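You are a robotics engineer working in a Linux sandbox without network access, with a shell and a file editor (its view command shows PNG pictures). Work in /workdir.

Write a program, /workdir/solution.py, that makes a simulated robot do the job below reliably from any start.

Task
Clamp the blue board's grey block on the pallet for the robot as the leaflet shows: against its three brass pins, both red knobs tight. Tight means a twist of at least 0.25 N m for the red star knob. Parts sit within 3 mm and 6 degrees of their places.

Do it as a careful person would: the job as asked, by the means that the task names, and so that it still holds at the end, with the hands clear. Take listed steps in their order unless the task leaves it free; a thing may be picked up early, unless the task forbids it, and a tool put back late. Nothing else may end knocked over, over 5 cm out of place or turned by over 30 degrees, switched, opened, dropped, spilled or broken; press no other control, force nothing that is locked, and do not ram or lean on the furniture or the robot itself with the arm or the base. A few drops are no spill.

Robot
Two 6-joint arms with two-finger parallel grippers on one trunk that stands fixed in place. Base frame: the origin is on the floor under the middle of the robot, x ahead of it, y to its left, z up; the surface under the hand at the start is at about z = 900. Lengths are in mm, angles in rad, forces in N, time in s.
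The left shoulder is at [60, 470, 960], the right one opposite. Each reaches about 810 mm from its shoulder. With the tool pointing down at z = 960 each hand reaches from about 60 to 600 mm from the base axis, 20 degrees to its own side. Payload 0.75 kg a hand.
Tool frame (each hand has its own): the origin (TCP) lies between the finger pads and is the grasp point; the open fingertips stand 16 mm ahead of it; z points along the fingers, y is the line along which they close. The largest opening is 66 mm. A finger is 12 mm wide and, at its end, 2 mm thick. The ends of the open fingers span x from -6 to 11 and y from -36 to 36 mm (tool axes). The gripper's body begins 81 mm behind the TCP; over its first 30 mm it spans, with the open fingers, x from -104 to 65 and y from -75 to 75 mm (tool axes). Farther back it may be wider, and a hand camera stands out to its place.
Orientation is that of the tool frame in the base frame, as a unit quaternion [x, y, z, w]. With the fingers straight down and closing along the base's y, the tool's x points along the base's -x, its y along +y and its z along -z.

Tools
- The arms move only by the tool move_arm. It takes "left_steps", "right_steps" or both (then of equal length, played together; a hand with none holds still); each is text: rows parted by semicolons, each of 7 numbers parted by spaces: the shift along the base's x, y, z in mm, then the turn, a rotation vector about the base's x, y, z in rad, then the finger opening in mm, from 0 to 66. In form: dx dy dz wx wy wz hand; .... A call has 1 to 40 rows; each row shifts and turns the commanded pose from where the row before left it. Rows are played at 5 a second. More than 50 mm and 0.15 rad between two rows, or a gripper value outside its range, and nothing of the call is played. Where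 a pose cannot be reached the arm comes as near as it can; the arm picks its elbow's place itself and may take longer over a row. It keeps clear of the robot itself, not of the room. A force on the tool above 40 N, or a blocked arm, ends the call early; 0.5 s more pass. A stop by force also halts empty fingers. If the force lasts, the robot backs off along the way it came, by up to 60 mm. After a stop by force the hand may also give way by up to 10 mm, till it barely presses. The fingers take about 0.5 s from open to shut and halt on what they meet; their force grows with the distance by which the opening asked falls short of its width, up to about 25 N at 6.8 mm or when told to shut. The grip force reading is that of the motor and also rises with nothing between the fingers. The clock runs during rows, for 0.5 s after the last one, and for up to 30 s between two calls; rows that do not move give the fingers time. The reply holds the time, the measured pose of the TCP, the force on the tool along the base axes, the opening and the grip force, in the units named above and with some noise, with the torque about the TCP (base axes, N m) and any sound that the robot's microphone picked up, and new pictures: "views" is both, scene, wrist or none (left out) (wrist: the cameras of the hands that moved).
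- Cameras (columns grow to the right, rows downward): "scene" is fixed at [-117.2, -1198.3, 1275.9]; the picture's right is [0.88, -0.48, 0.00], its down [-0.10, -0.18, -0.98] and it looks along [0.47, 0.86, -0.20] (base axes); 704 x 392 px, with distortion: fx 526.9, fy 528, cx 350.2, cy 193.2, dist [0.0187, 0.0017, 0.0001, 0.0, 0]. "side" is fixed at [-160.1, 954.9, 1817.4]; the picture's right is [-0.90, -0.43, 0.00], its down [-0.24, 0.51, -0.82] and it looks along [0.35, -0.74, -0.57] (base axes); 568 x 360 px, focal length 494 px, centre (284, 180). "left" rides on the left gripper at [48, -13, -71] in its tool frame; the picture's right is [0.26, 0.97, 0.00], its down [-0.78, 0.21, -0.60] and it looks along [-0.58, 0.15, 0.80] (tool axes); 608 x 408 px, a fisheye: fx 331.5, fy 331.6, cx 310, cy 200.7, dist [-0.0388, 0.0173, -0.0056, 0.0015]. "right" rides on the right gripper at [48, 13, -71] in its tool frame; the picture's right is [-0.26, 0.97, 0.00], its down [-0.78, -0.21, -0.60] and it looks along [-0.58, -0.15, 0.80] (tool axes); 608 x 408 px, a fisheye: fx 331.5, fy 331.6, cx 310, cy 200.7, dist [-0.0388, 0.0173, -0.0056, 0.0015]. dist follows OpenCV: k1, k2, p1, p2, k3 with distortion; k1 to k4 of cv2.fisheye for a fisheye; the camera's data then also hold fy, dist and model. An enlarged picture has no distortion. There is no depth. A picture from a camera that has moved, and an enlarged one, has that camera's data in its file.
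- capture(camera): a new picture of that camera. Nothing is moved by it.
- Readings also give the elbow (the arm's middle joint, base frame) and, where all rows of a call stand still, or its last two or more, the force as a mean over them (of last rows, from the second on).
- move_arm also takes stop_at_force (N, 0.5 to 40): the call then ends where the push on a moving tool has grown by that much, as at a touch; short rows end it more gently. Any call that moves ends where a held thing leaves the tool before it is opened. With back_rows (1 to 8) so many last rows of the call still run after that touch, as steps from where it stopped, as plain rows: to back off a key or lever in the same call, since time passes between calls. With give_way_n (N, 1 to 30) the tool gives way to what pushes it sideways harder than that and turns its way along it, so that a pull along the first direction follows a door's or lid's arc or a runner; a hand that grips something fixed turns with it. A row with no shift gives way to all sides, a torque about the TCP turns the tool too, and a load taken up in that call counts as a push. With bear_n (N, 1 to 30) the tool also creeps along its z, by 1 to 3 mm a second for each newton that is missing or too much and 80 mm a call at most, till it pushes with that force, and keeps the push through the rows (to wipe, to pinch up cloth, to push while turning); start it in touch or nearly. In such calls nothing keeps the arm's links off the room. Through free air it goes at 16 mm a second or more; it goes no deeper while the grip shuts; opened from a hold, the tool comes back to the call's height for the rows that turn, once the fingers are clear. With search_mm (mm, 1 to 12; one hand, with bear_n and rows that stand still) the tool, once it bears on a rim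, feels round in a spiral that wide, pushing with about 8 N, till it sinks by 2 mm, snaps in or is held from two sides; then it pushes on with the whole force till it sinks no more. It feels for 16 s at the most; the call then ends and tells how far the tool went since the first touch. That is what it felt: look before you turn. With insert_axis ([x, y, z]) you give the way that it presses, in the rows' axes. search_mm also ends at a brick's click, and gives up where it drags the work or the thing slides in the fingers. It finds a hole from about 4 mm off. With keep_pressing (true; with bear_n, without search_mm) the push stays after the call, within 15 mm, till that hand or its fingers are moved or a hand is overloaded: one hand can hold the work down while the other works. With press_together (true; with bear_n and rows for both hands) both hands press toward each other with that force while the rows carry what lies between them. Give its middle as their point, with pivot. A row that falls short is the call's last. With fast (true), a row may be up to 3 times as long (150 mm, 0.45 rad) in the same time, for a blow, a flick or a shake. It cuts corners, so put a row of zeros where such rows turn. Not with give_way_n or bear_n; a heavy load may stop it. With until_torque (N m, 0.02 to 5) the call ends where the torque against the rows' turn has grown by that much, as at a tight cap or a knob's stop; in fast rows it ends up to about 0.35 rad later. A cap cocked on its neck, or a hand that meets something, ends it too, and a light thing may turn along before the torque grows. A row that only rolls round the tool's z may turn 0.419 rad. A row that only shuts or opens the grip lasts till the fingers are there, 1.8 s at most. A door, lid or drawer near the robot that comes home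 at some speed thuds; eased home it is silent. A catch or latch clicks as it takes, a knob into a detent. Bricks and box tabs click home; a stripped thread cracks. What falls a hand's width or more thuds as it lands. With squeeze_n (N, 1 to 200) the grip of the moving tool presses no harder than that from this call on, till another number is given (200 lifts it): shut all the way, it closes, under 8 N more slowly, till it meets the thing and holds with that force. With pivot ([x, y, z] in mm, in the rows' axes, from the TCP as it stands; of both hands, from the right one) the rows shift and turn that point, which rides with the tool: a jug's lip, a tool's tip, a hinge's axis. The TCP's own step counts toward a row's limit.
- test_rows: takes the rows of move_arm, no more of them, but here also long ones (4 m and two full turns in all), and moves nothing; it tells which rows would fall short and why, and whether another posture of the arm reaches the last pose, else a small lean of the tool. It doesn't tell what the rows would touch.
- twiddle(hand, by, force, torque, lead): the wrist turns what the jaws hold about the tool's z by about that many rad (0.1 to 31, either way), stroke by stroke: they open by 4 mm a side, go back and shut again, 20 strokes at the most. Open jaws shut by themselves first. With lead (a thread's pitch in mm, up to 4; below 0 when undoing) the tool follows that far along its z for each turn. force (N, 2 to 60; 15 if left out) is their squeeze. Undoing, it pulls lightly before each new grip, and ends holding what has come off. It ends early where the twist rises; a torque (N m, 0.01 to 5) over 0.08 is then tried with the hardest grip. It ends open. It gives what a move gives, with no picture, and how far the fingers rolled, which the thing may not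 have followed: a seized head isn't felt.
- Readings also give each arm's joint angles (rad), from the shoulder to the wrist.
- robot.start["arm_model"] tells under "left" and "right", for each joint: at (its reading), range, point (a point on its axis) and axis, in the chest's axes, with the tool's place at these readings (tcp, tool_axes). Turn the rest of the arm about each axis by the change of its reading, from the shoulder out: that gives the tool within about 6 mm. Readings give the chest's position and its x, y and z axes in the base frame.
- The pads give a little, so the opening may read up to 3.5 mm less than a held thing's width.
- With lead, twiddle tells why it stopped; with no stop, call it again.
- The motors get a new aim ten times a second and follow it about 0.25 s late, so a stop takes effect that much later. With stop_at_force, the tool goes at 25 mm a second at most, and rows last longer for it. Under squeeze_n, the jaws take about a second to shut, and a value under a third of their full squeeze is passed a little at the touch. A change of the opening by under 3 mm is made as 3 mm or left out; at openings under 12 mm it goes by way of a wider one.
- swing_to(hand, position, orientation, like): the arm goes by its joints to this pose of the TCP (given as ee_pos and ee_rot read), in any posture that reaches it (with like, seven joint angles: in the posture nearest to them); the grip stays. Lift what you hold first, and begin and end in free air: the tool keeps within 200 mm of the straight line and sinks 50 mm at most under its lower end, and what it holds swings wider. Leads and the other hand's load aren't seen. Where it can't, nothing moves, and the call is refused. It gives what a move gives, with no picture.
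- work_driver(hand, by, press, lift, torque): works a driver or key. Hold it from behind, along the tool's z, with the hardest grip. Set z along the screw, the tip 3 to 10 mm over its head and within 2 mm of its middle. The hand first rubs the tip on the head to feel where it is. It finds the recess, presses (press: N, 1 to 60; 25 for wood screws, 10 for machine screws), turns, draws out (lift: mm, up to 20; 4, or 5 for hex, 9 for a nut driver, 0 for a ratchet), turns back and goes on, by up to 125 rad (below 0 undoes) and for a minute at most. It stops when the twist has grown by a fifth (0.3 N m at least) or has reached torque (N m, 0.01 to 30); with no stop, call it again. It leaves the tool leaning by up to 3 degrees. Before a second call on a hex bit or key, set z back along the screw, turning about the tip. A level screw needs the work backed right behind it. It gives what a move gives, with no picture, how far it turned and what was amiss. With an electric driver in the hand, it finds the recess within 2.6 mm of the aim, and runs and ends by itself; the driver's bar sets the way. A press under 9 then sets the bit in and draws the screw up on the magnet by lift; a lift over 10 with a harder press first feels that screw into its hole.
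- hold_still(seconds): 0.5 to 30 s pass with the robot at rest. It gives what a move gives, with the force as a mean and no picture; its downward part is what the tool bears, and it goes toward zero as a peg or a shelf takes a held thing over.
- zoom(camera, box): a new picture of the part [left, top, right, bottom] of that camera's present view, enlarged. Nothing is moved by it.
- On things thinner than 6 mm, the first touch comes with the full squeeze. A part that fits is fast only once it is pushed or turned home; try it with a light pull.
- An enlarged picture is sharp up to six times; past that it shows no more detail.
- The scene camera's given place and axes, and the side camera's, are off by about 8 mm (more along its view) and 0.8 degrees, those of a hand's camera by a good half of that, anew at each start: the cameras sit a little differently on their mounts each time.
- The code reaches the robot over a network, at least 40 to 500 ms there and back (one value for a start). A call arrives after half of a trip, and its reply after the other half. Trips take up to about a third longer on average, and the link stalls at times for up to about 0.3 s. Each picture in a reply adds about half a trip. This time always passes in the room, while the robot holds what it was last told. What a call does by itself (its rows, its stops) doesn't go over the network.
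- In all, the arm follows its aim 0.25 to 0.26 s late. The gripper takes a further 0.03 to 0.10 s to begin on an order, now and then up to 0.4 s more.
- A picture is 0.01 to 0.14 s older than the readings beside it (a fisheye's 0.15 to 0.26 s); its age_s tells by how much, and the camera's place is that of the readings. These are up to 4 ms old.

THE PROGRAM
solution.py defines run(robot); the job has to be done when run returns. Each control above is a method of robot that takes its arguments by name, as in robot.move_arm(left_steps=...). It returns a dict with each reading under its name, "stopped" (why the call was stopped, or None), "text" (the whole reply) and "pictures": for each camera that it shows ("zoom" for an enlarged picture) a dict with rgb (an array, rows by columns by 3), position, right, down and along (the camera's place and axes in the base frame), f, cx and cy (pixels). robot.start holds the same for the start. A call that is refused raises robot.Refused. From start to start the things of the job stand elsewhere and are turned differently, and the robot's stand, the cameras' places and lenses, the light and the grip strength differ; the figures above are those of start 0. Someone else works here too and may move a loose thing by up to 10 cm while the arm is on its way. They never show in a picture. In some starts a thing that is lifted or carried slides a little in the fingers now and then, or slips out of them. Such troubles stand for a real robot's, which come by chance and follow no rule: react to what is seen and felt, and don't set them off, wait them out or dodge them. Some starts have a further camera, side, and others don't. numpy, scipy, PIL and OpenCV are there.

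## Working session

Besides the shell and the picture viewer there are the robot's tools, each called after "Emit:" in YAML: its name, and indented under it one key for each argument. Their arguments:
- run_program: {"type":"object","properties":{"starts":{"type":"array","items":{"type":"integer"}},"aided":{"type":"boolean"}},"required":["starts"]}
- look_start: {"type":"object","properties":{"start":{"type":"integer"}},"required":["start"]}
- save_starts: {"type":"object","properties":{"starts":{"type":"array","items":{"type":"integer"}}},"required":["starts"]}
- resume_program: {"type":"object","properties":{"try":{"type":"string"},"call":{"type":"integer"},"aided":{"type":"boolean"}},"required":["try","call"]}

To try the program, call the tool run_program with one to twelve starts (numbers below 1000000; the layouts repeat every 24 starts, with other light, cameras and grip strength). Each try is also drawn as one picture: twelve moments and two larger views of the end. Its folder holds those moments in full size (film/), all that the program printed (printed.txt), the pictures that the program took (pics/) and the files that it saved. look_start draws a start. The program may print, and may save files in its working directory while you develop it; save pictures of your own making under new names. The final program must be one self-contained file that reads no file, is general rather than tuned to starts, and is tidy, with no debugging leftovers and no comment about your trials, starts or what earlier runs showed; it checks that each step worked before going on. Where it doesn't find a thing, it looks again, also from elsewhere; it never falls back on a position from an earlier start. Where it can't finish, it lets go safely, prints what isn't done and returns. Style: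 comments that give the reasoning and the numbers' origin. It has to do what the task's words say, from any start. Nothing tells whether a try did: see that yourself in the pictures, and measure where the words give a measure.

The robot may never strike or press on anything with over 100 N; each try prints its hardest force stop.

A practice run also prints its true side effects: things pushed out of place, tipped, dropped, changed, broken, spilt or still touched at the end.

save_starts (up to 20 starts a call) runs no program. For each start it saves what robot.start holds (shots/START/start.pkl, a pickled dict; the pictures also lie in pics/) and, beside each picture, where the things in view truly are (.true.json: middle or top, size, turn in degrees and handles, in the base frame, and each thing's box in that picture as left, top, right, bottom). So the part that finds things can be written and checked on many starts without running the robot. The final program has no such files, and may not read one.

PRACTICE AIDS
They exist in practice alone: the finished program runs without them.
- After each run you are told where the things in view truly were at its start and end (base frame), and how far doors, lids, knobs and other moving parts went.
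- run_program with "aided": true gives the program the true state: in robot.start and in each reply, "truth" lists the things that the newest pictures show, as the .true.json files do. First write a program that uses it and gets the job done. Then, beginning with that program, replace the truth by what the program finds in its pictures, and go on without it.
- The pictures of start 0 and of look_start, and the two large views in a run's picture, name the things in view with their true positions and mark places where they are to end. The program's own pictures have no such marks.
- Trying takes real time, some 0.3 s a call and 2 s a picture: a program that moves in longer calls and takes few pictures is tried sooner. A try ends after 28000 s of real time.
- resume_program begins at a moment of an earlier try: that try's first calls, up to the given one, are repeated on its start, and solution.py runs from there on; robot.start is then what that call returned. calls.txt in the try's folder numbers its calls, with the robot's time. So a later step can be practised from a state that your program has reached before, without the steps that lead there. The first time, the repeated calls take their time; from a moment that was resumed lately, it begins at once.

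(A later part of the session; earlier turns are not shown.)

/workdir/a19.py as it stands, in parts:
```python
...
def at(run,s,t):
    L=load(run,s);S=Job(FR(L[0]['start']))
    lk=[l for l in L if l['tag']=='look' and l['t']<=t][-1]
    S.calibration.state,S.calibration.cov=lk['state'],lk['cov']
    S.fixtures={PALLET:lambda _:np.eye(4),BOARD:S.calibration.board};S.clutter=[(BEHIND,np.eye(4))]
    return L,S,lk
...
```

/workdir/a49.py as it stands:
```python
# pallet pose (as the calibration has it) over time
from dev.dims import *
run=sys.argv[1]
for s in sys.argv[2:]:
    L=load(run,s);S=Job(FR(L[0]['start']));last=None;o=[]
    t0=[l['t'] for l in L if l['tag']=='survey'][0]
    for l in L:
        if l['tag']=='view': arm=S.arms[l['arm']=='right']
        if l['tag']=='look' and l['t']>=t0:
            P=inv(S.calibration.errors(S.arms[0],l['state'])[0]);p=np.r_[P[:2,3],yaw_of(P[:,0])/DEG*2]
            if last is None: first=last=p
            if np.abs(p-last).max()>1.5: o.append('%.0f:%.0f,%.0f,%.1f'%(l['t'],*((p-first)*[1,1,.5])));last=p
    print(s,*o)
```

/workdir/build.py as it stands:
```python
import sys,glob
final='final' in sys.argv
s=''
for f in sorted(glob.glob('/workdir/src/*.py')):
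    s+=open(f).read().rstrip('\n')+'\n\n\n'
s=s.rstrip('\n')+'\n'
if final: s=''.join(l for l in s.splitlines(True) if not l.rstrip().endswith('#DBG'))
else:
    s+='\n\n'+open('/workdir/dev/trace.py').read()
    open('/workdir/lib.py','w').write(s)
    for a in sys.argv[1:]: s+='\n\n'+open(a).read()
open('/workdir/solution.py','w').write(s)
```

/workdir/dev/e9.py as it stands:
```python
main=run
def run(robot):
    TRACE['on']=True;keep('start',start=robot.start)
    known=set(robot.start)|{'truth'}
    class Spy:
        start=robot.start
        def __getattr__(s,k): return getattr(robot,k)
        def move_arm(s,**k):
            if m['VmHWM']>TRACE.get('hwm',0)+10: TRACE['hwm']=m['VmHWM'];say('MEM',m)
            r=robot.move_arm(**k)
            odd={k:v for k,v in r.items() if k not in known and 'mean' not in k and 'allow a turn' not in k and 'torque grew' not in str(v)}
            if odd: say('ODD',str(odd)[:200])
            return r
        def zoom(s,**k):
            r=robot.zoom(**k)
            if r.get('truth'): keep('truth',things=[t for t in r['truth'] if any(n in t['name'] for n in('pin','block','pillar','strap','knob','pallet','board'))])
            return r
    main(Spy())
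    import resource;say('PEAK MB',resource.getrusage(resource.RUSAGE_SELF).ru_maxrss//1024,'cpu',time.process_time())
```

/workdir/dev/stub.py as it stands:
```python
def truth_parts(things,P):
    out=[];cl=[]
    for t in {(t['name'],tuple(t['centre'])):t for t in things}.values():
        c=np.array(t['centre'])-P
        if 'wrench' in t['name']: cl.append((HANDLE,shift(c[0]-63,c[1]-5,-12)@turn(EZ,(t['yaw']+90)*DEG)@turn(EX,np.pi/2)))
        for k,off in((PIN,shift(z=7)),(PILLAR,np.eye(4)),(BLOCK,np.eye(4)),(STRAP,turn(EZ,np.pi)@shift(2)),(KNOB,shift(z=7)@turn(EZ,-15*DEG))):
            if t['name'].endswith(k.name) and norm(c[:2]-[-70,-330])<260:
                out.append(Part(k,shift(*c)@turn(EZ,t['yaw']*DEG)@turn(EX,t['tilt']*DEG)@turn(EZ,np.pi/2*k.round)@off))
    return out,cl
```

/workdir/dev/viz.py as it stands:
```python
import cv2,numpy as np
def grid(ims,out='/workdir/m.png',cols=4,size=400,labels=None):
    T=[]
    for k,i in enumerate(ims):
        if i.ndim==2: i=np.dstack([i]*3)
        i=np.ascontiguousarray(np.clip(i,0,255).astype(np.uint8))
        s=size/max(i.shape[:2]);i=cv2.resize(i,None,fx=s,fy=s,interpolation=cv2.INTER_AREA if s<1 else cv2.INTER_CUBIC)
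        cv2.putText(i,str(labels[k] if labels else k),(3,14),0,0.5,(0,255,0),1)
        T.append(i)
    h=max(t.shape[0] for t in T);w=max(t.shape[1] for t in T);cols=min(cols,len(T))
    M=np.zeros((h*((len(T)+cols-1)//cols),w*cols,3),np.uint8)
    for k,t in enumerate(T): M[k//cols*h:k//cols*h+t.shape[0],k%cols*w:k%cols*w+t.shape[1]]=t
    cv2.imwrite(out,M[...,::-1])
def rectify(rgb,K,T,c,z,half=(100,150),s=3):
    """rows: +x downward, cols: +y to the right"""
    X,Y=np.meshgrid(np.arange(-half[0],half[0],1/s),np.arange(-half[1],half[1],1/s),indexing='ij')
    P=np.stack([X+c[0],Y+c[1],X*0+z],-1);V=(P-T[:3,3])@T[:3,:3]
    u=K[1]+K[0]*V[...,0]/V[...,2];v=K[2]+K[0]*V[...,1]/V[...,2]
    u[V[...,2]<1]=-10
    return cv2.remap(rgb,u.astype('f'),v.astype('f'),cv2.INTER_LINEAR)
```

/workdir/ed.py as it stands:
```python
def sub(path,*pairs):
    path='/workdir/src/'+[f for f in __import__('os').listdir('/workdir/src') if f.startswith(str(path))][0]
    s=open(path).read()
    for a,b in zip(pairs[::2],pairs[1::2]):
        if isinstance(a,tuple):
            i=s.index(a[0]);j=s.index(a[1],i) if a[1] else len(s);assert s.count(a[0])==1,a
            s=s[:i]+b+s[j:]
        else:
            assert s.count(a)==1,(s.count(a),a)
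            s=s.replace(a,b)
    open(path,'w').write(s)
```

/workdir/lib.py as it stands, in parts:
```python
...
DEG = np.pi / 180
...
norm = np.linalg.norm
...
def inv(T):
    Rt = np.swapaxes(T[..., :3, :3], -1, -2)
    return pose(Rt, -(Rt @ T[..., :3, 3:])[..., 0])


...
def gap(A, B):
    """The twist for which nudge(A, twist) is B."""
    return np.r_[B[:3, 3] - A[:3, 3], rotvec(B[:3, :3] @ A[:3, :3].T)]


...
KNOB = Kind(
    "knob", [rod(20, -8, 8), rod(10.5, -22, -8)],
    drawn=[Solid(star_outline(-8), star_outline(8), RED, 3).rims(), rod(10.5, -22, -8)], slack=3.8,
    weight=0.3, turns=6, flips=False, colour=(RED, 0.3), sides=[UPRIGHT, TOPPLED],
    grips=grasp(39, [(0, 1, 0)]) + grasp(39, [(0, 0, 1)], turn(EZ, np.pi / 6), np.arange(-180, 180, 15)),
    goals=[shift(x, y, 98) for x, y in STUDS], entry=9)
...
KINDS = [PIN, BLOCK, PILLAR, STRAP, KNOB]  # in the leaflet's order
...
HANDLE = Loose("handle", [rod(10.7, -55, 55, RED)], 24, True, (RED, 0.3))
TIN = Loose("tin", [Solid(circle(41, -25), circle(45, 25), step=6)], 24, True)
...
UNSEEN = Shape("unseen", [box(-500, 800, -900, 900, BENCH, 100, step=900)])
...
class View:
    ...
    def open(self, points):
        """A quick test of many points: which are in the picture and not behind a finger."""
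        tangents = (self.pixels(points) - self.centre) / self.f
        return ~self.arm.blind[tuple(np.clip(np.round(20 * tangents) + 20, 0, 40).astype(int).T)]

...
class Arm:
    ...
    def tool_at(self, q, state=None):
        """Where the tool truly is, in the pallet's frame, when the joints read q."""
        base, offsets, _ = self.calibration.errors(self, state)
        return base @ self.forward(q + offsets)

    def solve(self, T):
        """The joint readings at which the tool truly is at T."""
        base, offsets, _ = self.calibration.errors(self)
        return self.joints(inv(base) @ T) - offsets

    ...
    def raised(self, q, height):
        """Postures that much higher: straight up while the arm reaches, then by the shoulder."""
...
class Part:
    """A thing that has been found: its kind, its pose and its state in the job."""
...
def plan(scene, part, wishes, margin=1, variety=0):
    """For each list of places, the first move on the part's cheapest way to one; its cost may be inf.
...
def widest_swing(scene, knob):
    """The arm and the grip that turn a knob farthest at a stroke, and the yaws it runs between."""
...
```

```bash
cd /workdir; export OMP_NUM_THREADS=1 OPENBLAS_NUM_THREADS=1; cat > e.py <<'E'
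from ed import sub
sub(35,'''        grid = np.moveaxis(np.mgrid[window], 0, -1) + self.LOW
        normals = solid.normals @ T[:3, :3].T
        up = np.where(np.abs(normals[:, 2]) < 1e-6, 1e-6, normals[:, 2])
        bound = (solid.offsets + normals @ T[:3, 3] - grid @ normals[:, :2].T) / up
        top, bottom = bound[..., up > 0].min(-1), bound[..., up < 0].max(-1)
''','''        x, y = (cells + low for cells, low in zip(np.ogrid[window], self.LOW))
        normals, top, bottom = solid.normals @ T[:3, :3].T, np.inf, -np.inf
        for (ahead, aside, up), offset in zip(normals, solid.offsets + normals @ T[:3, 3]):
            if up > -1e-6:
                top = np.minimum(top, (offset - ahead * x - aside * y) / max(up, 1e-6))
            else:
                bottom = np.maximum(bottom, (offset - ahead * x - aside * y) / up)
''')
sub(40,'''    def sink(self, T, frame, drop,''','''    def over(self, T, frame, height):
        """The pose of a frame that rides with the hand, that high on the arm's way up from T."""
        return self.tool_at(self.raised(self.solve(T @ inv(frame)), height)) @ frame

    def sink(self, T, frame, drop,''',
'''        now, q = self.tool @ frame, self.solve(T @ inv(frame))
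        height = now[2, 3] - T[2, 3]
        here, there = (self.tool_at(self.raised(q, h)) @ frame for h in (height, height - drop))
''','''        now = self.tool @ frame
        here, there = (self.over(T, frame, now[2, 3] - T[2, 3] - down) for down in (0, drop))
''',
'''            aside = norm(error[:2])
            if aside < sideways and abs(error[2]) < vertical and norm(error[3:]) < 2 * DEG:
                return
''','''            if norm(error[:2]) < sideways and abs(error[2]) < vertical and norm(error[3:]) < 2 * DEG:
                return
            aside = norm(gap(self.over(T, frame, error[2]), self.tool @ frame)[:2])
''')
sub(70,'over = arm.tool_at(arm.raised(arm.solve(T @ inv(part.held)), height))','over = arm.over(T @ inv(part.held), np.eye(4), height)',
'''            offers = [plan(self, part, wishes, margin, max(self.failures - 2, 0))
                      for part in own if part.goal is None]
''','''            offers = [plan(self, part, wishes, margin) for part in own if part.goal is None]
''','''    failures = 0  # tries in a row that brought no part to its place

''','',
'while self.failures < 12:','while self.failures < 22:','for _ in range(25):','for _ in range(40):',
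'job.surveyed &= job.failures not in (7, 8)','job.surveyed &= job.failures not in (7, 8, 15, 16)')
sub(50,'''        self.surveyed = False
        self.misfits = {}''','''        self.surveyed = False
        self.failures = 0  # tries and setbacks since a part was last brought to its place
        self.misfits = {}''',
'''    def things(self, *without):''','''    def variety(self, *shape):
        """Random costs that grow with the failures, so that a way that has failed is not tried for ever."""
        return max(self.failures - 2, 0) * self.random.random(shape)

    def things(self, *without):''')
sub(60,'''def plan(scene, part, wishes, margin=1, variety=0):
    """For each list of places, the first move on the part's cheapest way to one; its cost may be inf.

    variety scatters the grips' costs, so that a way that has failed is not tried for ever.
    """
''','''def plan(scene, part, wishes, margin):
    """For each list of places, the first move on the part's cheapest way to one; its cost may be inf."""
''','variety * scene.random.random((2, len(kind.grips)))','scene.variety(2, len(kind.grips))',
'''            offers.append((high - low - 0.8 * np.arccos(-grip[2, 2]), arm, grip, high, low))''',
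'''            worth = (high - low) / (1 + 0.1 * scene.variety()) - 0.8 * np.arccos(-grip[2, 2])
            offers.append((worth, arm, grip, high, low))''')
E
cp lib.py /tmp/oldlib.py; python3 e.py; python3 build.py dev/e9.py; awk 'length>110 && !/#DBG/' src/*.py; cat > a55.py <<'E'
import sys;sys.path[:0]=['dev','/tmp']
from dims import *
import oldlib,time,tracemalloc,a19
S=a19.at(28,66,962)
S=S[0] if isinstance(S,tuple) else S
th=S.things()+S.clutter
for extra in [],[(UNSEEN,np.eye(4))]:
    M=[]
    for C in oldlib.Terrain,Terrain:
        tracemalloc.start();t=time.time();M.append(C(th+extra).maps[0]);print(time.time()-t,tracemalloc.get_traced_memory()[1]>>20);tracemalloc.stop()
    print(np.abs(M[0]-M[1]).max(),(M[0]!=M[1]).sum())
k=[p for p in S.parts if p.kind is KNOB and p.goal is not None][0]
for f in 0,4,4,6,6,8,8,12,12,16,16,20,20:
    S.failures=f;a,g,h,l=widest_swing(S,k);print(f,a.name,np.arccos(-g[2,2])/DEG,h/DEG,l/DEG)
E
python3 a55.py
```

```text
Traceback (most recent call last):
  File "/workdir/a55.py", line 6, in <module>
    th=S.things()+S.clutter
       ^^^^^^^^
AttributeError: 'list' object has no attribute 'things'
```

```bash
cd /workdir; export OMP_NUM_THREADS=1 OPENBLAS_NUM_THREADS=1; head -14 a19.py; sed -i 's/^S=S\[0\] if.*/S=[x for x in S if isinstance(x,Job)][0]/' a55.py; python3 a55.py
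```

```text
from dev.dims import *
def at(run,s,t):
    L=load(run,s);S=Job(FR(L[0]['start']))
    lk=[l for l in L if l['tag']=='look' and l['t']<=t][-1]
    S.calibration.state,S.calibration.cov=lk['state'],lk['cov']
    S.fixtures={PALLET:lambda _:np.eye(4),BOARD:S.calibration.board};S.clutter=[(BEHIND,np.eye(4))]
    return L,S,lk
if __name__=='__main__':
  for s,t in eval(sys.argv[2]):
    L,S,lk=at(sys.argv[1],s,t)
    for l in [l for l in L if l['tag']=='play' and l['t']<=t+.05][-3:]:
        a=S.arms[l['arm']=='right'];T=a.tool_at(l['q'])
        st=apply(inv(T),np.array([[0,66,85.],[0,-66,85]]));h=hand_shape(l['width'])
        print(s,l['t'],l['arm'],l['load'],'w',l['width'],'tcp',T[:3,3],'z',T[:3,2],'studs',st.round(),h.distance(st),l['force'])
0.04865860939025879 22
0.014079809188842773 12
0.0 0
0.4976222515106201 258
0.06565451622009277 80
0.0 0Traceback (most recent call last):
  File "/workdir/a55.py", line 12, in <module>
    k=[p for p in S.parts if p.kind is KNOB and p.goal is not None][0]
      ~~~~~~~~~~~~~~~~~~~~~~~~~~~~~~~~~~~~~~~~~~~~~~~~~~~~~~~~~~~~~^^^
IndexError: list index out of range
```

```bash
cd /workdir; export OMP_NUM_THREADS=1 OPENBLAS_NUM_THREADS=1; cat > a55.py <<'E'
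import sys;sys.path[:0]=['dev','/tmp']
from dims import *
import a19
L,S,lk=a19.at(28,66,962)
st=[l for l in L if l['tag']=='state' and l['t']<962][-1];K={k.name:k for k in KINDS+[HANDLE,TIN]}
for n,T,h,g,ti in st['parts']: p=Part(K[n],T);p.goal=g;S.parts.append(p)
S.surveyed=True
k=[p for p in S.parts if p.kind is KNOB and p.goal is not None][0]
for f in 0,4,4,6,6,8,8,12,12,16,16,20,20:
    S.failures=f;a,g,h,l=widest_swing(S,k);print(f,a.name,np.arccos(-g[2,2])/DEG,h/DEG,l/DEG)
E
python3 a55.py
```

```text
0 left 52.49999999999999 385.0 255.0
4 left 45.00000000000001 380.0 260.0
4 left 45.00000000000001 380.0 260.0
6 left 52.49999999999999 385.0 255.0
6 left 45.00000000000001 380.0 260.0
8 left 45.00000000000001 380.0 260.0
8 left 37.50000000000002 370.0 265.0
12 left 45.00000000000001 380.0 260.0
12 left 45.00000000000001 380.0 260.0
16 left 52.49999999999999 385.0 255.0
16 left 52.49999999999999 385.0 255.0
20 left 37.50000000000002 370.0 265.0
20 left 29.99999999999999 360.0 275.0
```

```bash
cd /workdir; cp -r src src_v29
```

```text
(no output)
```

Emit:
run_program:
  starts: [66,90,69,70,71,72,73,74]

```text
start 66: the program ran to its end; ended at 1805 s after 902 calls; force stops 0; side effects: none; picture: runs/029_start66/film.png
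truly, at the start (base frame, mm): brass stop pin middle [352.0, -150.0, 919.0], turned 139.0 degrees; brass stop pin middle [368.0, -261.0, 925.0], turned -88.0 degrees; brass stop pin middle [370.0, -311.0, 925.0], turned -88.0 degrees; small grey block middle [428.0, -259.0, 952.0], turned -88.0 degrees; heel pillar middle [486.0, -211.0, 952.0], turned -88.0 degrees; black clamp strap middle [373.0, -421.0, 933.0], turned -88.0 degrees; heel pillar middle [547.0, -158.0, 943.0], turned -85.0 degrees; black clamp strap middle [433.0, -419.0, 933.0], turned -88.0 degrees; red star knob middle [496.0, -361.0, 935.0], turned -88.0 degrees; red star knob middle [499.0, -441.0, 935.0], turned -88.0 degrees; clamp kit board middle [431.0, -334.0, 913.0], turned -88.0 degrees; red T-handle vice wrench middle [649.0, -301.0, 912.0], turned -85.0 degrees; blue shop rag middle [672.0, 318.0, 901.0], its own corners [[556.0, 427.0, 901.0], [562.0, 209.0, 901.0], [782.0, 214.0, 901.0], [776.0, 432.0, 901.0]], 100% lying open; job card middle [620.0, 650.0, 840.0], turned -94.0 degrees; swarf tin middle [640.0, -420.0, 925.0], turned -90.0 degrees; steel pallet middle [510.0, 20.0, 955.0], turned -90.0 degrees
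truly, at the end (base frame, mm): brass stop pin middle [509.0, 65.0, 929.0], turned 123.0 degrees; brass stop pin middle [535.0, 43.0, 929.0], turned -9.0 degrees; brass stop pin middle [535.0, -1.0, 929.0], turned 20.0 degrees; small grey block middle [510.0, 21.0, 956.0], turned -90.0 degrees; heel pillar middle [509.0, -81.0, 956.0], turned -69.0 degrees; black clamp strap middle [509.0, -48.0, 994.0], turned -90.0 degrees; heel pillar middle [509.0, 123.0, 956.0], turned -93.0 degrees; black clamp strap middle [509.0, 89.0, 994.0], turned 90.0 degrees; red star knob middle [509.0, 87.0, 1015.0], turned 36.0 degrees; red star knob middle [509.0, -45.0, 1015.0], turned -124.0 degrees; clamp kit board middle [431.0, -334.0, 913.0], turned -88.0 degrees; swarf tin middle [640.0, -420.0, 925.0], turned -90.0 degrees; red T-handle vice wrench middle [649.0, -301.0, 912.0], turned -85.0 degrees; paint brush middle [630.0, -610.0, 908.0], turned -82.0 degrees
truly, parts that move: front vice jaw slides from -12 (shut) to 22 (open) mm: 0 at the start, 0 to 0 on the way, 0 at the end; red plate lock lever turns from 0 (shut) to 60 (open) degrees: 0 at the start, 0 to 0 on the way, 0 at the end
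The block is clamped.

start 90: the program ran to its end; ended at 1821 s after 1074 calls; force stops 0; side effects: none; picture: runs/029_start90/film.png
truly, at the start (base frame, mm): brass stop pin middle [352.0, -150.0, 919.0], turned 139.0 degrees; brass stop pin middle [368.0, -261.0, 925.0], turned -88.0 degrees; brass stop pin middle [370.0, -311.0, 925.0], turned -88.0 degrees; small grey block middle [428.0, -259.0, 952.0], turned -88.0 degrees; heel pillar middle [486.0, -211.0, 952.0], turned -88.0 degrees; black clamp strap middle [373.0, -421.0, 933.0], turned -88.0 degrees; heel pillar middle [547.0, -158.0, 943.0], turned -85.0 degrees; black clamp strap middle [433.0, -419.0, 933.0], turned -88.0 degrees; red star knob middle [496.0, -361.0, 935.0], turned -88.0 degrees; red star knob middle [499.0, -441.0, 935.0], turned -88.0 degrees; clamp kit board middle [431.0, -334.0, 913.0], turned -88.0 degrees; red T-handle vice wrench middle [649.0, -301.0, 912.0], turned -85.0 degrees; swarf tin middle [640.0, -420.0, 925.0], turned -90.0 degrees; steel pallet middle [510.0, 20.0, 955.0], turned -90.0 degrees
truly, at the end (base frame, mm): brass stop pin middle [505.0, 67.0, 929.0], turned 103.0 degrees; brass stop pin middle [531.0, 46.0, 929.0], turned -9.0 degrees; brass stop pin middle [531.0, 2.0, 929.0], turned -18.0 degrees; small grey block middle [505.0, 23.0, 956.0], turned -89.0 degrees; heel pillar middle [503.0, 125.0, 956.0], turned 150.0 degrees; black clamp strap middle [505.0, 91.0, 994.0], turned 94.0 degrees; heel pillar middle [507.0, -79.0, 956.0], turned -85.0 degrees; black clamp strap middle [507.0, -45.0, 994.0], turned -89.0 degrees; red star knob middle [507.0, -43.0, 1015.0], turned 50.0 degrees; red star knob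 middle [504.0, 89.0, 1015.0], turned 66.0 degrees; clamp kit board middle [431.0, -334.0, 913.0], turned -88.0 degrees; swarf tin middle [640.0, -420.0, 925.0], turned -90.0 degrees; red T-handle vice wrench middle [649.0, -301.0, 912.0], turned -85.0 degrees; paint brush middle [630.0, -610.0, 908.0], turned -82.0 degrees
truly, parts that move: front vice jaw slides from -12 (shut) to 22 (open) mm: 0 at the start, 0 to 0 on the way, 0 at the end; red plate lock lever turns from 0 (shut) to 60 (open) degrees: 0 at the start, 0 to 0 on the way, 0 at the end
Setback: the right arm was stopped: stopped in row 6 (right hand): the held thing left the tool; the commanded pose is now the measured one.
Setback: a knob is not in the fingers.
Setback: the left arm was stopped: stopped in row 5 (left hand): the held thing left the tool; the commanded pose is now the measured one.
Setback: a knob is not in the fingers.
The block is clamped.

start 69: the program ran to its end; ended at 1257 s after 731 calls; force stops 0; side effects: none; picture: runs/029_start69/film.png
truly, at the start (base frame, mm): brass stop pin middle [330.0, 15.0, 925.0], turned -90.0 degrees; brass stop pin middle [280.0, 24.0, 919.0], turned -165.0 degrees; brass stop pin middle [281.0, -80.0, 919.0], turned -134.0 degrees; small grey block middle [390.0, -35.0, 952.0], turned -90.0 degrees; heel pillar middle [358.0, 57.0, 943.0], turned 8.0 degrees; black clamp strap middle [328.0, -195.0, 933.0], turned -90.0 degrees; heel pillar middle [450.0, -50.0, 952.0], turned -90.0 degrees; black clamp strap middle [388.0, -195.0, 933.0], turned -90.0 degrees; red star knob middle [453.0, -140.0, 935.0], turned -90.0 degrees; red star knob middle [453.0, -220.0, 935.0], turned -90.0 degrees; clamp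 kit board middle [390.0, -110.0, 913.0], turned -90.0 degrees; steel pallet middle [460.0, 220.0, 955.0], turned -90.0 degrees; red T-handle vice wrench middle [599.0, -101.0, 912.0], turned -85.0 degrees; swarf tin middle [590.0, -220.0, 925.0], turned -90.0 degrees; pallet leaflet middle [692.0, 183.0, 1033.0], turned -91.0 degrees
truly, at the end (base frame, mm): brass stop pin middle [486.0, 198.0, 929.0], turned -50.0 degrees; brass stop pin middle [485.0, 242.0, 929.0], turned -102.0 degrees; brass stop pin middle [460.0, 264.0, 929.0], turned -129.0 degrees; small grey block middle [459.0, 220.0, 956.0], turned -89.0 degrees; heel pillar middle [460.0, 322.0, 956.0], turned 16.0 degrees; black clamp strap middle [459.0, 288.0, 994.0], turned 90.0 degrees; heel pillar middle [460.0, 118.0, 956.0], turned -132.0 degrees; black clamp strap middle [460.0, 152.0, 994.0], turned -90.0 degrees; red star knob middle [460.0, 154.0, 1015.0], turned -21.0 degrees; red star knob middle [460.0, 286.0, 1015.0], turned -112.0 degrees; steel pallet middle [460.0, 220.0, 955.0], turned -90.0 degrees; paint brush middle [580.0, -410.0, 908.0], turned -82.0 degrees; blue shop rag middle [622.0, 518.0, 901.0], its own corners [[506.0, 627.0, 901.0], [512.0, 409.0, 901.0], [732.0, 414.0, 901.0], [726.0, 631.0, 901.0]], 100% lying open
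Setback: a strap is not where it was.
The block is clamped.

start 70: the program ran to its end; ended at 1321 s after 783 calls; force stops 0; side effects: none; picture: runs/029_start70/film.png
truly, at the start (base frame, mm): brass stop pin middle [283.0, -46.0, 919.0], turned 110.0 degrees; brass stop pin middle [282.0, -113.0, 919.0], turned 135.0 degrees; brass stop pin middle [276.0, -215.0, 919.0], turned -104.0 degrees; small grey block middle [390.0, -135.0, 952.0], turned -90.0 degrees; heel pillar middle [505.0, -341.0, 943.0], turned 88.0 degrees; black clamp strap middle [328.0, -295.0, 933.0], turned -90.0 degrees; heel pillar middle [536.0, -125.0, 911.0], turned 86.0 degrees; black clamp strap middle [388.0, -295.0, 933.0], turned -90.0 degrees; red star knob middle [453.0, -240.0, 935.0], turned -90.0 degrees; red star knob middle [453.0, -320.0, 935.0], turned -90.0 degrees; clamp kit board middle [390.0, -210.0, 913.0], turned -90.0 degrees; blue shop rag middle [622.0, 418.0, 901.0], its own corners [[506.0, 527.0, 901.0], [512.0, 309.0, 901.0], [732.0, 314.0, 901.0], [726.0, 532.0, 901.0]], 100% lying open; red T-handle vice wrench middle [599.0, -201.0, 912.0], turned -85.0 degrees; swarf tin middle [590.0, -320.0, 925.0], turned -90.0 degrees; swarf curl middle [610.0, -323.0, 909.0], turned -81.0 degrees; steel pallet middle [460.0, 120.0, 955.0], turned -90.0 degrees
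truly, at the end (base frame, mm): brass stop pin middle [485.0, 142.0, 929.0], turned 98.0 degrees; brass stop pin middle [460.0, 165.0, 929.0], turned 126.0 degrees; brass stop pin middle [485.0, 98.0, 929.0], turned -124.0 degrees; small grey block middle [460.0, 121.0, 956.0], turned 90.0 degrees; heel pillar middle [459.0, 222.0, 956.0], turned 180.0 degrees; black clamp strap middle [460.0, 52.0, 994.0], turned -89.0 degrees; heel pillar middle [460.0, 18.0, 956.0], turned 50.0 degrees; black clamp strap middle [459.0, 189.0, 994.0], turned 89.0 degrees; red star knob middle [460.0, 186.0, 1015.0], turned 29.0 degrees; red star knob middle [460.0, 54.0, 1015.0], turned 127.0 degrees; clamp kit board middle [390.0, -210.0, 913.0], turned -90.0 degrees; paint brush middle [580.0, -510.0, 908.0], turned -82.0 degrees; swarf tin middle [590.0, -320.0, 925.0], turned -90.0 degrees; blue shop rag middle [622.0, 418.0, 901.0], its own corners [[506.0, 527.0, 901.0], [512.0, 309.0, 901.0], [732.0, 314.0, 901.0], [726.0, 532.0, 901.0]], 100% lying open
truly, parts that move: front vice jaw slides from -12 (shut) to 22 (open) mm: 0 at the start, 0 to 0 on the way, 0 at the end
The block is clamped.

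start 71: the program ran to its end; ended at 1698 s after 940 calls; force stops 0; side effects: none; picture: runs/029_start71/film.png
truly, at the start (base frame, mm): brass stop pin middle [380.0, -185.0, 925.0], turned -90.0 degrees; brass stop pin middle [332.0, -206.0, 919.0], turned 5.0 degrees; brass stop pin middle [380.0, -285.0, 925.0], turned -90.0 degrees; small grey block middle [440.0, -235.0, 952.0], turned -90.0 degrees; heel pillar middle [518.0, -122.0, 926.0], turned -39.0 degrees; black clamp strap middle [378.0, -395.0, 933.0], turned -90.0 degrees; heel pillar middle [500.0, -250.0, 952.0], turned -90.0 degrees; black clamp strap middle [438.0, -395.0, 933.0], turned -90.0 degrees; red star knob middle [503.0, -340.0, 935.0], turned -90.0 degrees; red star knob middle [503.0, -420.0, 935.0], turned -90.0 degrees; clamp kit board middle [440.0, -310.0, 913.0], turned -90.0 degrees; red T-handle vice wrench middle [649.0, -301.0, 912.0], turned -85.0 degrees; blue shop rag middle [672.0, 318.0, 901.0], its own corners [[556.0, 427.0, 901.0], [562.0, 209.0, 901.0], [782.0, 214.0, 901.0], [776.0, 432.0, 901.0]], 100% lying open; job card middle [620.0, 650.0, 840.0], turned -94.0 degrees; swarf tin middle [640.0, -420.0, 925.0], turned -90.0 degrees; steel pallet middle [510.0, 20.0, 955.0], turned -90.0 degrees
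truly, at the end (base frame, mm): brass stop pin middle [535.0, -2.0, 929.0], turned -27.0 degrees; brass stop pin middle [510.0, 65.0, 929.0], turned -8.0 degrees; brass stop pin middle [535.0, 42.0, 929.0], turned -38.0 degrees; small grey block middle [509.0, 21.0, 956.0], turned -90.0 degrees; heel pillar middle [510.0, 122.0, 956.0], turned 167.0 degrees; black clamp strap middle [509.0, -48.0, 994.0], turned -89.0 degrees; heel pillar middle [510.0, -82.0, 956.0], turned 24.0 degrees; black clamp strap middle [509.0, 88.0, 994.0], turned 90.0 degrees; red star knob middle [510.0, -46.0, 1015.0], turned -130.0 degrees; red star knob middle [510.0, 86.0, 1015.0], turned 39.0 degrees; clamp kit board middle [440.0, -310.0, 913.0], turned -90.0 degrees; swarf tin middle [640.0, -420.0, 925.0], turned -90.0 degrees; red T-handle vice wrench middle [649.0, -301.0, 912.0], turned -85.0 degrees; paint brush middle [630.0, -610.0, 908.0], turned -82.0 degrees; swarf curl middle [660.0, -423.0, 909.0], turned -81.0 degrees
truly, parts that move: front vice jaw slides from -12 (shut) to 22 (open) mm: 0 at the start, 0 to 0 on the way, 0 at the end
The block is clamped.

start 72: the program ran to its end; ended at 1542 s after 755 calls; force stops 0; side effects: none; picture: runs/029_start72/film.png
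truly, at the start (base frame, mm): brass stop pin middle [320.0, -206.0, 925.0], turned -90.0 degrees; brass stop pin middle [320.0, -256.0, 925.0], turned -90.0 degrees; brass stop pin middle [320.0, -306.0, 925.0], turned -90.0 degrees; small grey block middle [380.0, -256.0, 952.0], turned -90.0 degrees; heel pillar middle [518.0, -238.0, 911.0], turned 90.0 degrees; black clamp strap middle [317.0, -416.0, 933.0], turned -90.0 degrees; heel pillar middle [366.0, -145.0, 943.0], turned 112.0 degrees; black clamp strap middle [377.0, -416.0, 933.0], turned -90.0 degrees; red star knob middle [442.0, -361.0, 935.0], turned -90.0 degrees; red star knob middle [442.0, -441.0, 935.0], turned -90.0 degrees; clamp kit board middle [380.0, -331.0, 913.0], turned -90.0 degrees; red T-handle vice wrench middle [599.0, -301.0, 912.0], turned -85.0 degrees; swarf tin middle [590.0, -420.0, 925.0], turned -90.0 degrees; paint brush middle [580.0, -610.0, 908.0], turned -82.0 degrees; blue shop rag middle [622.0, 318.0, 901.0], its own corners [[506.0, 427.0, 901.0], [512.0, 209.0, 901.0], [732.0, 214.0, 901.0], [726.0, 431.0, 901.0]], 100% lying open
truly, at the end (base frame, mm): brass stop pin middle [485.0, -1.0, 929.0], turned -33.0 degrees; brass stop pin middle [485.0, 43.0, 929.0], turned -55.0 degrees; brass stop pin middle [459.0, 65.0, 929.0], turned -134.0 degrees; small grey block middle [460.0, 21.0, 956.0], turned -90.0 degrees; heel pillar middle [460.0, -81.0, 956.0], turned 19.0 degrees; black clamp strap middle [459.0, -48.0, 994.0], turned -89.0 degrees; heel pillar middle [459.0, 123.0, 956.0], turned 50.0 degrees; black clamp strap middle [460.0, 88.0, 994.0], turned 93.0 degrees; red star knob middle [459.0, 87.0, 1015.0], turned -113.0 degrees; red star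 knob middle [460.0, -45.0, 1015.0], turned 109.0 degrees; clamp kit board middle [380.0, -331.0, 913.0], turned -90.0 degrees; swarf tin middle [590.0, -420.0, 925.0], turned -90.0 degrees; swarf curl middle [597.0, -420.0, 909.0], turned -87.0 degrees; red T-handle vice wrench middle [599.0, -301.0, 912.0], turned -85.0 degrees; paint brush middle [580.0, -610.0, 908.0], turned -82.0 degrees
truly, parts that move: front vice jaw slides from -12 (shut) to 22 (open) mm: 0 at the start, 0 to 0 on the way, 0 at the end; red plate lock lever turns from 0 (shut) to 60 (open) degrees: 0 at the start, 0 to 0 on the way, 0 at the end
Setback: a knob is not where it was.
The block is clamped.

start 73: the program ran to its end; ended at 1271 s after 761 calls; force stops 0; side effects: none; picture: runs/029_start73/film.png
truly, at the start (base frame, mm): brass stop pin middle [279.0, -100.0, 919.0], turned -101.0 degrees; brass stop pin middle [330.0, -135.0, 925.0], turned -90.0 degrees; brass stop pin middle [278.0, -152.0, 919.0], turned -96.0 degrees; small grey block middle [390.0, -135.0, 952.0], turned -90.0 degrees; heel pillar middle [528.0, -111.0, 911.0], turned 89.0 degrees; black clamp strap middle [328.0, -295.0, 933.0], turned -90.0 degrees; heel pillar middle [281.0, -64.0, 943.0], turned -75.0 degrees; black clamp strap middle [388.0, -295.0, 933.0], turned -90.0 degrees; red star knob middle [453.0, -240.0, 935.0], turned -90.0 degrees; red star knob middle [453.0, -320.0, 935.0], turned -90.0 degrees; clamp kit board middle [390.0, -210.0, 913.0], turned -90.0 degrees; steel pallet middle [460.0, 120.0, 955.0], turned -90.0 degrees; red T-handle vice wrench middle [599.0, -201.0, 912.0], turned -85.0 degrees; swarf tin middle [590.0, -320.0, 925.0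], turned -90.0 degrees; paint brush middle [580.0, -510.0, 908.0], turned -82.0 degrees; pallet leaflet middle [705.0, 84.0, 1033.0], turned -88.0 degrees
truly, at the end (base frame, mm): brass stop pin middle [485.0, 98.0, 929.0], turned -111.0 degrees; brass stop pin middle [460.0, 165.0, 929.0], turned -89.0 degrees; brass stop pin middle [485.0, 142.0, 929.0], turned -60.0 degrees; small grey block middle [460.0, 121.0, 956.0], turned -90.0 degrees; heel pillar middle [460.0, 18.0, 956.0], turned 19.0 degrees; black clamp strap middle [459.0, 52.0, 994.0], turned -90.0 degrees; heel pillar middle [460.0, 222.0, 956.0], turned -68.0 degrees; black clamp strap middle [460.0, 187.0, 994.0], turned 90.0 degrees; red star knob middle [460.0, 186.0, 1015.0], turned 24.0 degrees; red star knob middle [460.0, 54.0, 1015.0], turned -115.0 degrees; clamp kit board middle [390.0, -210.0, 913.0], turned -90.0 degrees; paint brush middle [580.0, -510.0, 908.0], turned -82.0 degrees; swarf tin middle [590.0, -320.0, 925.0], turned -90.0 degrees; blue shop rag middle [622.0, 418.0, 901.0], its own corners [[506.0, 527.0, 901.0], [512.0, 309.0, 901.0], [732.0, 314.0, 901.0], [726.0, 532.0, 901.0]], 100% lying open
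truly, parts that move: front vice jaw slides from -12 (shut) to 22 (open) mm: 0 at the start, 0 to 0 on the way, 0 at the end; red plate lock lever turns from 0 (shut) to 60 (open) degrees: 0 at the start, 0 to 0 on the way, 0 at the end
The block is clamped.

start 74: the program ran to its end; ended at 1593 s after 804 calls; force stops 0; side effects: none; picture: runs/029_start74/film.png
truly, at the start (base frame, mm): brass stop pin middle [385.0, 7.0, 919.0], turned 11.0 degrees; brass stop pin middle [332.0, -72.0, 919.0], turned 4.0 degrees; brass stop pin middle [330.0, -176.0, 919.0], turned 55.0 degrees; small grey block middle [440.0, -85.0, 952.0], turned -90.0 degrees; heel pillar middle [500.0, -325.0, 943.0], turned -90.0 degrees; black clamp strap middle [378.0, -245.0, 933.0], turned -90.0 degrees; heel pillar middle [425.0, 2.0, 943.0], turned -40.0 degrees; black clamp strap middle [438.0, -245.0, 933.0], turned -90.0 degrees; red star knob middle [503.0, -190.0, 935.0], turned -90.0 degrees; red star knob middle [503.0, -270.0, 935.0], turned -90.0 degrees; clamp kit board middle [440.0, -160.0, 913.0], turned -90.0 degrees; steel pallet middle [510.0, 170.0, 955.0], turned -90.0 degrees; red T-handle vice wrench middle [649.0, -151.0, 912.0], turned -85.0 degrees; swarf tin middle [640.0, -270.0, 925.0], turned -90.0 degrees
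truly, at the end (base frame, mm): brass stop pin middle [534.0, 148.0, 929.0], turned -35.0 degrees; brass stop pin middle [534.0, 193.0, 929.0], turned -7.0 degrees; brass stop pin middle [509.0, 215.0, 929.0], turned 43.0 degrees; small grey block middle [509.0, 171.0, 956.0], turned -90.0 degrees; heel pillar middle [507.0, 69.0, 956.0], turned -156.0 degrees; black clamp strap middle [509.0, 239.0, 994.0], turned 90.0 degrees; heel pillar middle [509.0, 273.0, 956.0], turned -43.0 degrees; black clamp strap middle [508.0, 103.0, 994.0], turned -90.0 degrees; red star knob middle [509.0, 237.0, 1015.0], turned -66.0 degrees; red star knob middle [508.0, 105.0, 1015.0], turned 82.0 degrees; clamp kit board middle [440.0, -160.0, 913.0], turned -90.0 degrees; paint brush middle [630.0, -460.0, 908.0], turned -82.0 degrees; steel pallet middle [508.0, 171.0, 955.0], turned -90.0 degrees
truly, parts that move: front vice jaw slides from -12 (shut) to 22 (open) mm: 0 at the start, 0 to 0 on the way, 0 at the end; red plate lock lever turns from 0 (shut) to 60 (open) degrees: 0 at the start, 0 to 0 on the way, 0 at the end
Setback: a knob is not where it was.
The block is clamped.
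```

```bash
cd /workdir; grep -h PEAK runs/029_*/log.txt; python3 a49.py 29 90 2>&1 | tail -30; for s in 72 90; do echo == $s; grep -E "MOVE (strap|knob)|SCREW|SETBACK|(refit.*|put |load.*)strap|PECK" runs/029_start$s/log.txt | cut -c1-130; done
```

```text
1804.6 PEAK MB 272 cpu 205.60
1256.5 PEAK MB 260 cpu 147.66
1321.0 PEAK MB 272 cpu 157.09
1697.5 PEAK MB 273 cpu 191.40
1541.4 PEAK MB 261 cpu 155.53
1271.4 PEAK MB 304 cpu 187.09
1592.4 PEAK MB 269 cpu 165.25
1820.6 PEAK MB 262 cpu 240.53
90 1075:2,2,0.1 1090:-1,2,0.1 1238:-3,4,0.1 1344:-4,4,1.4 1357:-5,0,1.5 1416:-4,2,1.5 1475:-4,3,1.5 1568:-4,5,1.5
== 72
 573.3 MOVE strap right 0.77 38.00 [ -83. -433.    9.] [-127.  -79.  -18.]
 586.2    refit [58] strap 133 0.76 [ 0.12  0.28 -0.54 -0.09 -0.49  0.03]
 599.3    load 59 strap 131 0.62 [ 0.4  -0.32  0.05  0.89  0.05 -0.46]
 609.4    load 61 strap 132 0.65 [-0.03 -0.14  0.33  0.29 -0.04  0.08]
 617.9    put strap [-1.33 -0.19 -1.49  0.17 -0.07  0.16]
 623.1    refit [62] strap 108 0.67 [-1.15 -0.17 -1.48 -0.02 -0.46  0.27]
 623.1 MOVE strap left 14.99 38.00 [-128.  -79.  -19.] [ 0. 66. 70.]
 640.8    refit [63] strap 150 0.79 [ 0.05 -0.42  0.18 -0.08  0.25  0.06]
 655.3    load 64 strap 119 0.70 [-0.59 -0.   -0.35  0.64 -0.33  0.06]
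 660.0    load 66 strap 118 0.64 [ 0.02 -0.    0.19  0.16  0.41 -0.06]
 678.4    put strap [-1.09 -0.03 -0.38  0.53  0.56 -0.04]
 683.9    refit [67] strap 118 0.78 [-0.53 -0.09 -1.23 -0.08  0.27 -0.28]
 683.9 MOVE strap right 30.13 38.00 [-143. -433.    9.] [  0. -66.  70.]
 694.0    refit [68] strap 114 0.71 [ 0.17  1.   -1.2   0.25 -0.13  0.08]
 706.0    load 69 strap 133 0.62 [ 0.08 -0.18 -1.12 -0.19  0.44  0.55]
 712.4    load 71 strap 132 0.55 [-0.03  0.14 -0.02  0.02 -0.24 -0.33]
 733.2    put strap [-0.57  0.54 -0.5  -0.45 -0.38  0.31]
 738.6    refit [72] strap 95 0.68 [-0.18 -0.21 -1.21 -0.15 -0.23  0.03]
 738.6 MOVE knob right 51.50 51.00 [ -17. -381.   18.] [ 0. 66. 98.]
 811.0 SCREW left 45.00 390.00 240.00
1089.9 MOVE knob right 29.75 51.00 [ -18. -460.   19.] [  0. -66.  98.]
1108.0 SETBACK a knob is not where it was
1127.9 MOVE knob right 29.60 51.00 [ -33. -410.   18.] [  0. -66.  98.]
1180.2 SCREW right 45.00 470.00 345.00
1527.6    refit [125, 126, 127] strap 292 0.53 [-0.76  0.03  0.49  0.21  0.09  0.67]
1527.6    refit [125, 126, 127] strap 233 0.60 [ 1.12  0.07  0.56  0.22 -0.01  3.13]
== 90
 541.6       PECK [-0.52 -0.19  6.71]
 556.8       PECK [-0.96 -1.64 10.07]
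 571.7       PECK [-1.28  1.48 11.33]
 612.2 MOVE strap right 0.48 38.00 [-137. -438.    9.] [-134. -123.  -18.]
 626.8    refit [68] strap 97 0.70 [-0.27 -0.34 -0.94 -0.04  0.43  0.1 ]
 638.0    load 69 strap 105 0.61 [ 0.09 -0.02 -0.23 -0.84  0.09  0.12]
 646.4    load 71 strap 105 0.65 [-0.07  0.05 -0.37 -1.05 -0.21  0.01]
 655.2    put strap [ 0.38  0.25 -0.35  0.47 -0.29 -0.07]
 659.8    refit [72] strap 97 0.70 [ 0.17  0.31 -1.64  0.14 -0.55 -0.09]
 659.8 MOVE strap left 37.56 38.00 [-133. -123.  -20.] [ 0. 66. 70.]
 676.6    refit [73] strap 97 0.76 [-0.   -0.84  0.76 -0.23  0.46 -0.  ]
 686.3    load 74 strap 104 0.71 [ 0.1   0.07 -0.27 -0.1  -0.09  0.02]
 690.7    load 76 strap 105 0.70 [-0.03  0.09  0.12 -0.24 -0.09  0.09]
 703.6    put strap [-0.29 -0.75 -0.48  0.05 -0.18 -0.25]
 709.2    refit [77] strap 72 0.72 [-0.24  0.02 -0.86  0.08  0.24 -0.46]
 709.2 MOVE strap right 45.24 38.00 [ -77. -436.    9.] [  0. -66.  70.]
 718.8    refit [78] strap 74 0.68 [-0.02  1.29 -0.73 -0.6   0.14 -0.31]
 729.1    load 79 strap 87 0.59 [-0.51  0.05 -0.5   0.24 -0.37 -0.81]
 734.6    load 81 strap 88 0.60 [-0.04 -0.03  0.01  0.05 -0.09  0.02]
 747.0    put strap [ 0.1   1.27 -0.67 -0.01 -0.09  0.38]
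 752.2    refit [82] strap 65 0.67 [-0.13  2.12 -1.1  -0.25  0.25  0.23]
 752.2 MOVE knob right 0.68 51.00 [ -11. -460.   18.] [-131.  -79.   -2.]
 780.4 SETBACK the right arm was stopped: stopped in row 6 (right hand): the held thing left the tool; the commanded pose is now t
 780.4 SETBACK a knob is not in the fingers
 801.9 MOVE knob right 0.35 51.00 [ -14. -380.   18.] [-131.  -79.   -2.]
 840.5 MOVE knob left 30.17 51.00 [-130.  -81.   -3.] [ 0. 66. 98.]
 869.5 SETBACK the left arm was stopped: stopped in row 5 (left hand): the held thing left the tool; the commanded pose is now the
 869.5 SETBACK a knob is not in the fingers
 887.2 MOVE knob right 33.59 51.00 [-138.  -93.   -5.] [ 0. 66. 98.]
 934.9 MOVE knob right 0.52 51.00 [ -42. -407.   18.] [-134. -123.   -2.]
 974.0 MOVE knob left 45.19 51.00 [-133. -123.   -3.] [ 0. 66. 98.]
1032.6 SCREW left 52.50 385.00 255.00
1347.5 MOVE knob right 37.30 51.00 [-146. -313.   18.] [  0. -66.  98.]
1457.2 SCREW right 52.50 455.00 345.00
1810.8    refit [173, 174, 175] strap 316 0.56 [ 0.98 -0.27  0.08 -0.18  0.17  2.93]
1810.8    refit [173, 174, 175] strap 319 0.52 [-0.14 -1.76  0.46  0.44  0.05  0.49]
```

```bash
cd /workdir; cat > a56.py <<'E'
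import glob,re,sys,numpy as np
for d in sorted(sum((glob.glob(f'runs/{int(r):03d}_*') for r in sys.argv[1:]),[])):
    for part in open(d+'/log.txt').read().split('SCREW')[1:]:
        L=part.split('\n');v=lambda l,i:[float(x) for x in re.findall(r'\[([^\]]*)\]',l)[i].split()]
        if float(L[0].split()[1])<35: continue
        free=[v(l,1)[2] for l in L if ' stroke' in l and 'None' in l][:-1]
        t=[v(l,1)[2] for l in L if ' tighten' in l]
        if t: print(d[5:],*L[0].split()[:2],'free %.2f max %.2f'%(np.mean(free),max(free)),'| peak %.2f top3 %.2f'%(max(t),np.mean(sorted(t)[-3:])),'net %.2f'%(np.mean(sorted(t)[-3:])-np.mean(free)),len(t))
E
python3 a56.py 26 27 28 29
```

```text
026_start47 left 45.00 free 0.11 max 0.16 | peak 0.64 top3 0.55 net 0.44 7
026_start47 right 52.50 free 0.11 max 0.17 | peak 0.73 top3 0.63 net 0.52 6
026_start48 left 45.00 free 0.10 max 0.15 | peak 0.54 top3 0.52 net 0.42 4
026_start48 right 52.50 free 0.10 max 0.12 | peak 0.54 top3 0.53 net 0.43 8
026_start49 left 37.50 free 0.09 max 0.16 | peak 0.67 top3 0.60 net 0.51 9
026_start50 left 37.50 free 0.10 max 0.13 | peak 0.55 top3 0.55 net 0.45 6
026_start51 left 37.50 free 0.09 max 0.13 | peak 0.57 top3 0.53 net 0.44 9
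026_start53 left 37.50 free 0.10 max 0.13 | peak 0.66 top3 0.61 net 0.51 5
026_start57 left 52.50 free 0.11 max 0.16 | peak 0.55 top3 0.49 net 0.37 4
026_start57 right 52.50 free 0.09 max 0.17 | peak 0.60 top3 0.59 net 0.50 5
027_start59 right 52.50 free 0.12 max 0.17 | peak 0.73 top3 0.67 net 0.55 4
027_start63 left 37.50 free 0.10 max 0.13 | peak 0.68 top3 0.61 net 0.51 8
027_start63 right 60.00 free 0.13 max 0.17 | peak 0.62 top3 0.58 net 0.45 5
027_start75 left 37.50 free 0.08 max 0.14 | peak 0.82 top3 0.73 net 0.65 3
027_start81 left 52.50 free 0.11 max 0.15 | peak 0.72 top3 0.66 net 0.55 7
027_start81 right 52.50 free 0.09 max 0.14 | peak 0.73 top3 0.60 net 0.51 6
028_start105 left 52.50 free 0.11 max 0.15 | peak 0.62 top3 0.57 net 0.46 6
028_start105 right 52.50 free 0.11 max 0.17 | peak 0.62 top3 0.60 net 0.49 7
028_start64 left 37.50 free 0.12 max 0.15 | peak 0.72 top3 0.65 net 0.53 8
028_start67 left 45.00 free 0.09 max 0.11 | peak 0.54 top3 0.52 net 0.43 7
028_start67 right 45.00 free 0.12 max 0.15 | peak 0.66 top3 0.52 net 0.40 6
028_start68 left 37.50 free 0.12 max 0.19 | peak 0.66 top3 0.60 net 0.48 4
028_start68 right 52.50 free 0.12 max 0.16 | peak 0.74 top3 0.64 net 0.52 7
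029_start66 left 52.50 free 0.11 max 0.16 | peak 0.72 top3 0.64 net 0.53 8
029_start66 right 52.50 free 0.11 max 0.15 | peak 0.52 top3 0.49 net 0.38 4
029_start70 left 37.50 free 0.09 max 0.12 | peak 0.57 top3 0.53 net 0.44 6
029_start71 left 45.00 free 0.11 max 0.14 | peak 0.57 top3 0.53 net 0.42 7
029_start71 right 52.50 free 0.10 max 0.17 | peak 0.66 top3 0.60 net 0.50 4
029_start72 left 45.00 free 0.11 max 0.14 | peak 0.65 top3 0.59 net 0.48 3
029_start72 right 45.00 free 0.10 max 0.14 | peak 0.70 top3 0.61 net 0.51 7
029_start73 left 37.50 free 0.10 max 0.15 | peak 0.69 top3 0.62 net 0.52 8
029_start74 left 37.50 free 0.11 max 0.14 | peak 0.72 top3 0.61 net 0.50 3
029_start90 left 52.50 free 0.11 max 0.15 | peak 0.75 top3 0.60 net 0.49 6
029_start90 right 52.50 free 0.12 max 0.14 | peak 0.82 top3 0.68 net 0.56 7
```

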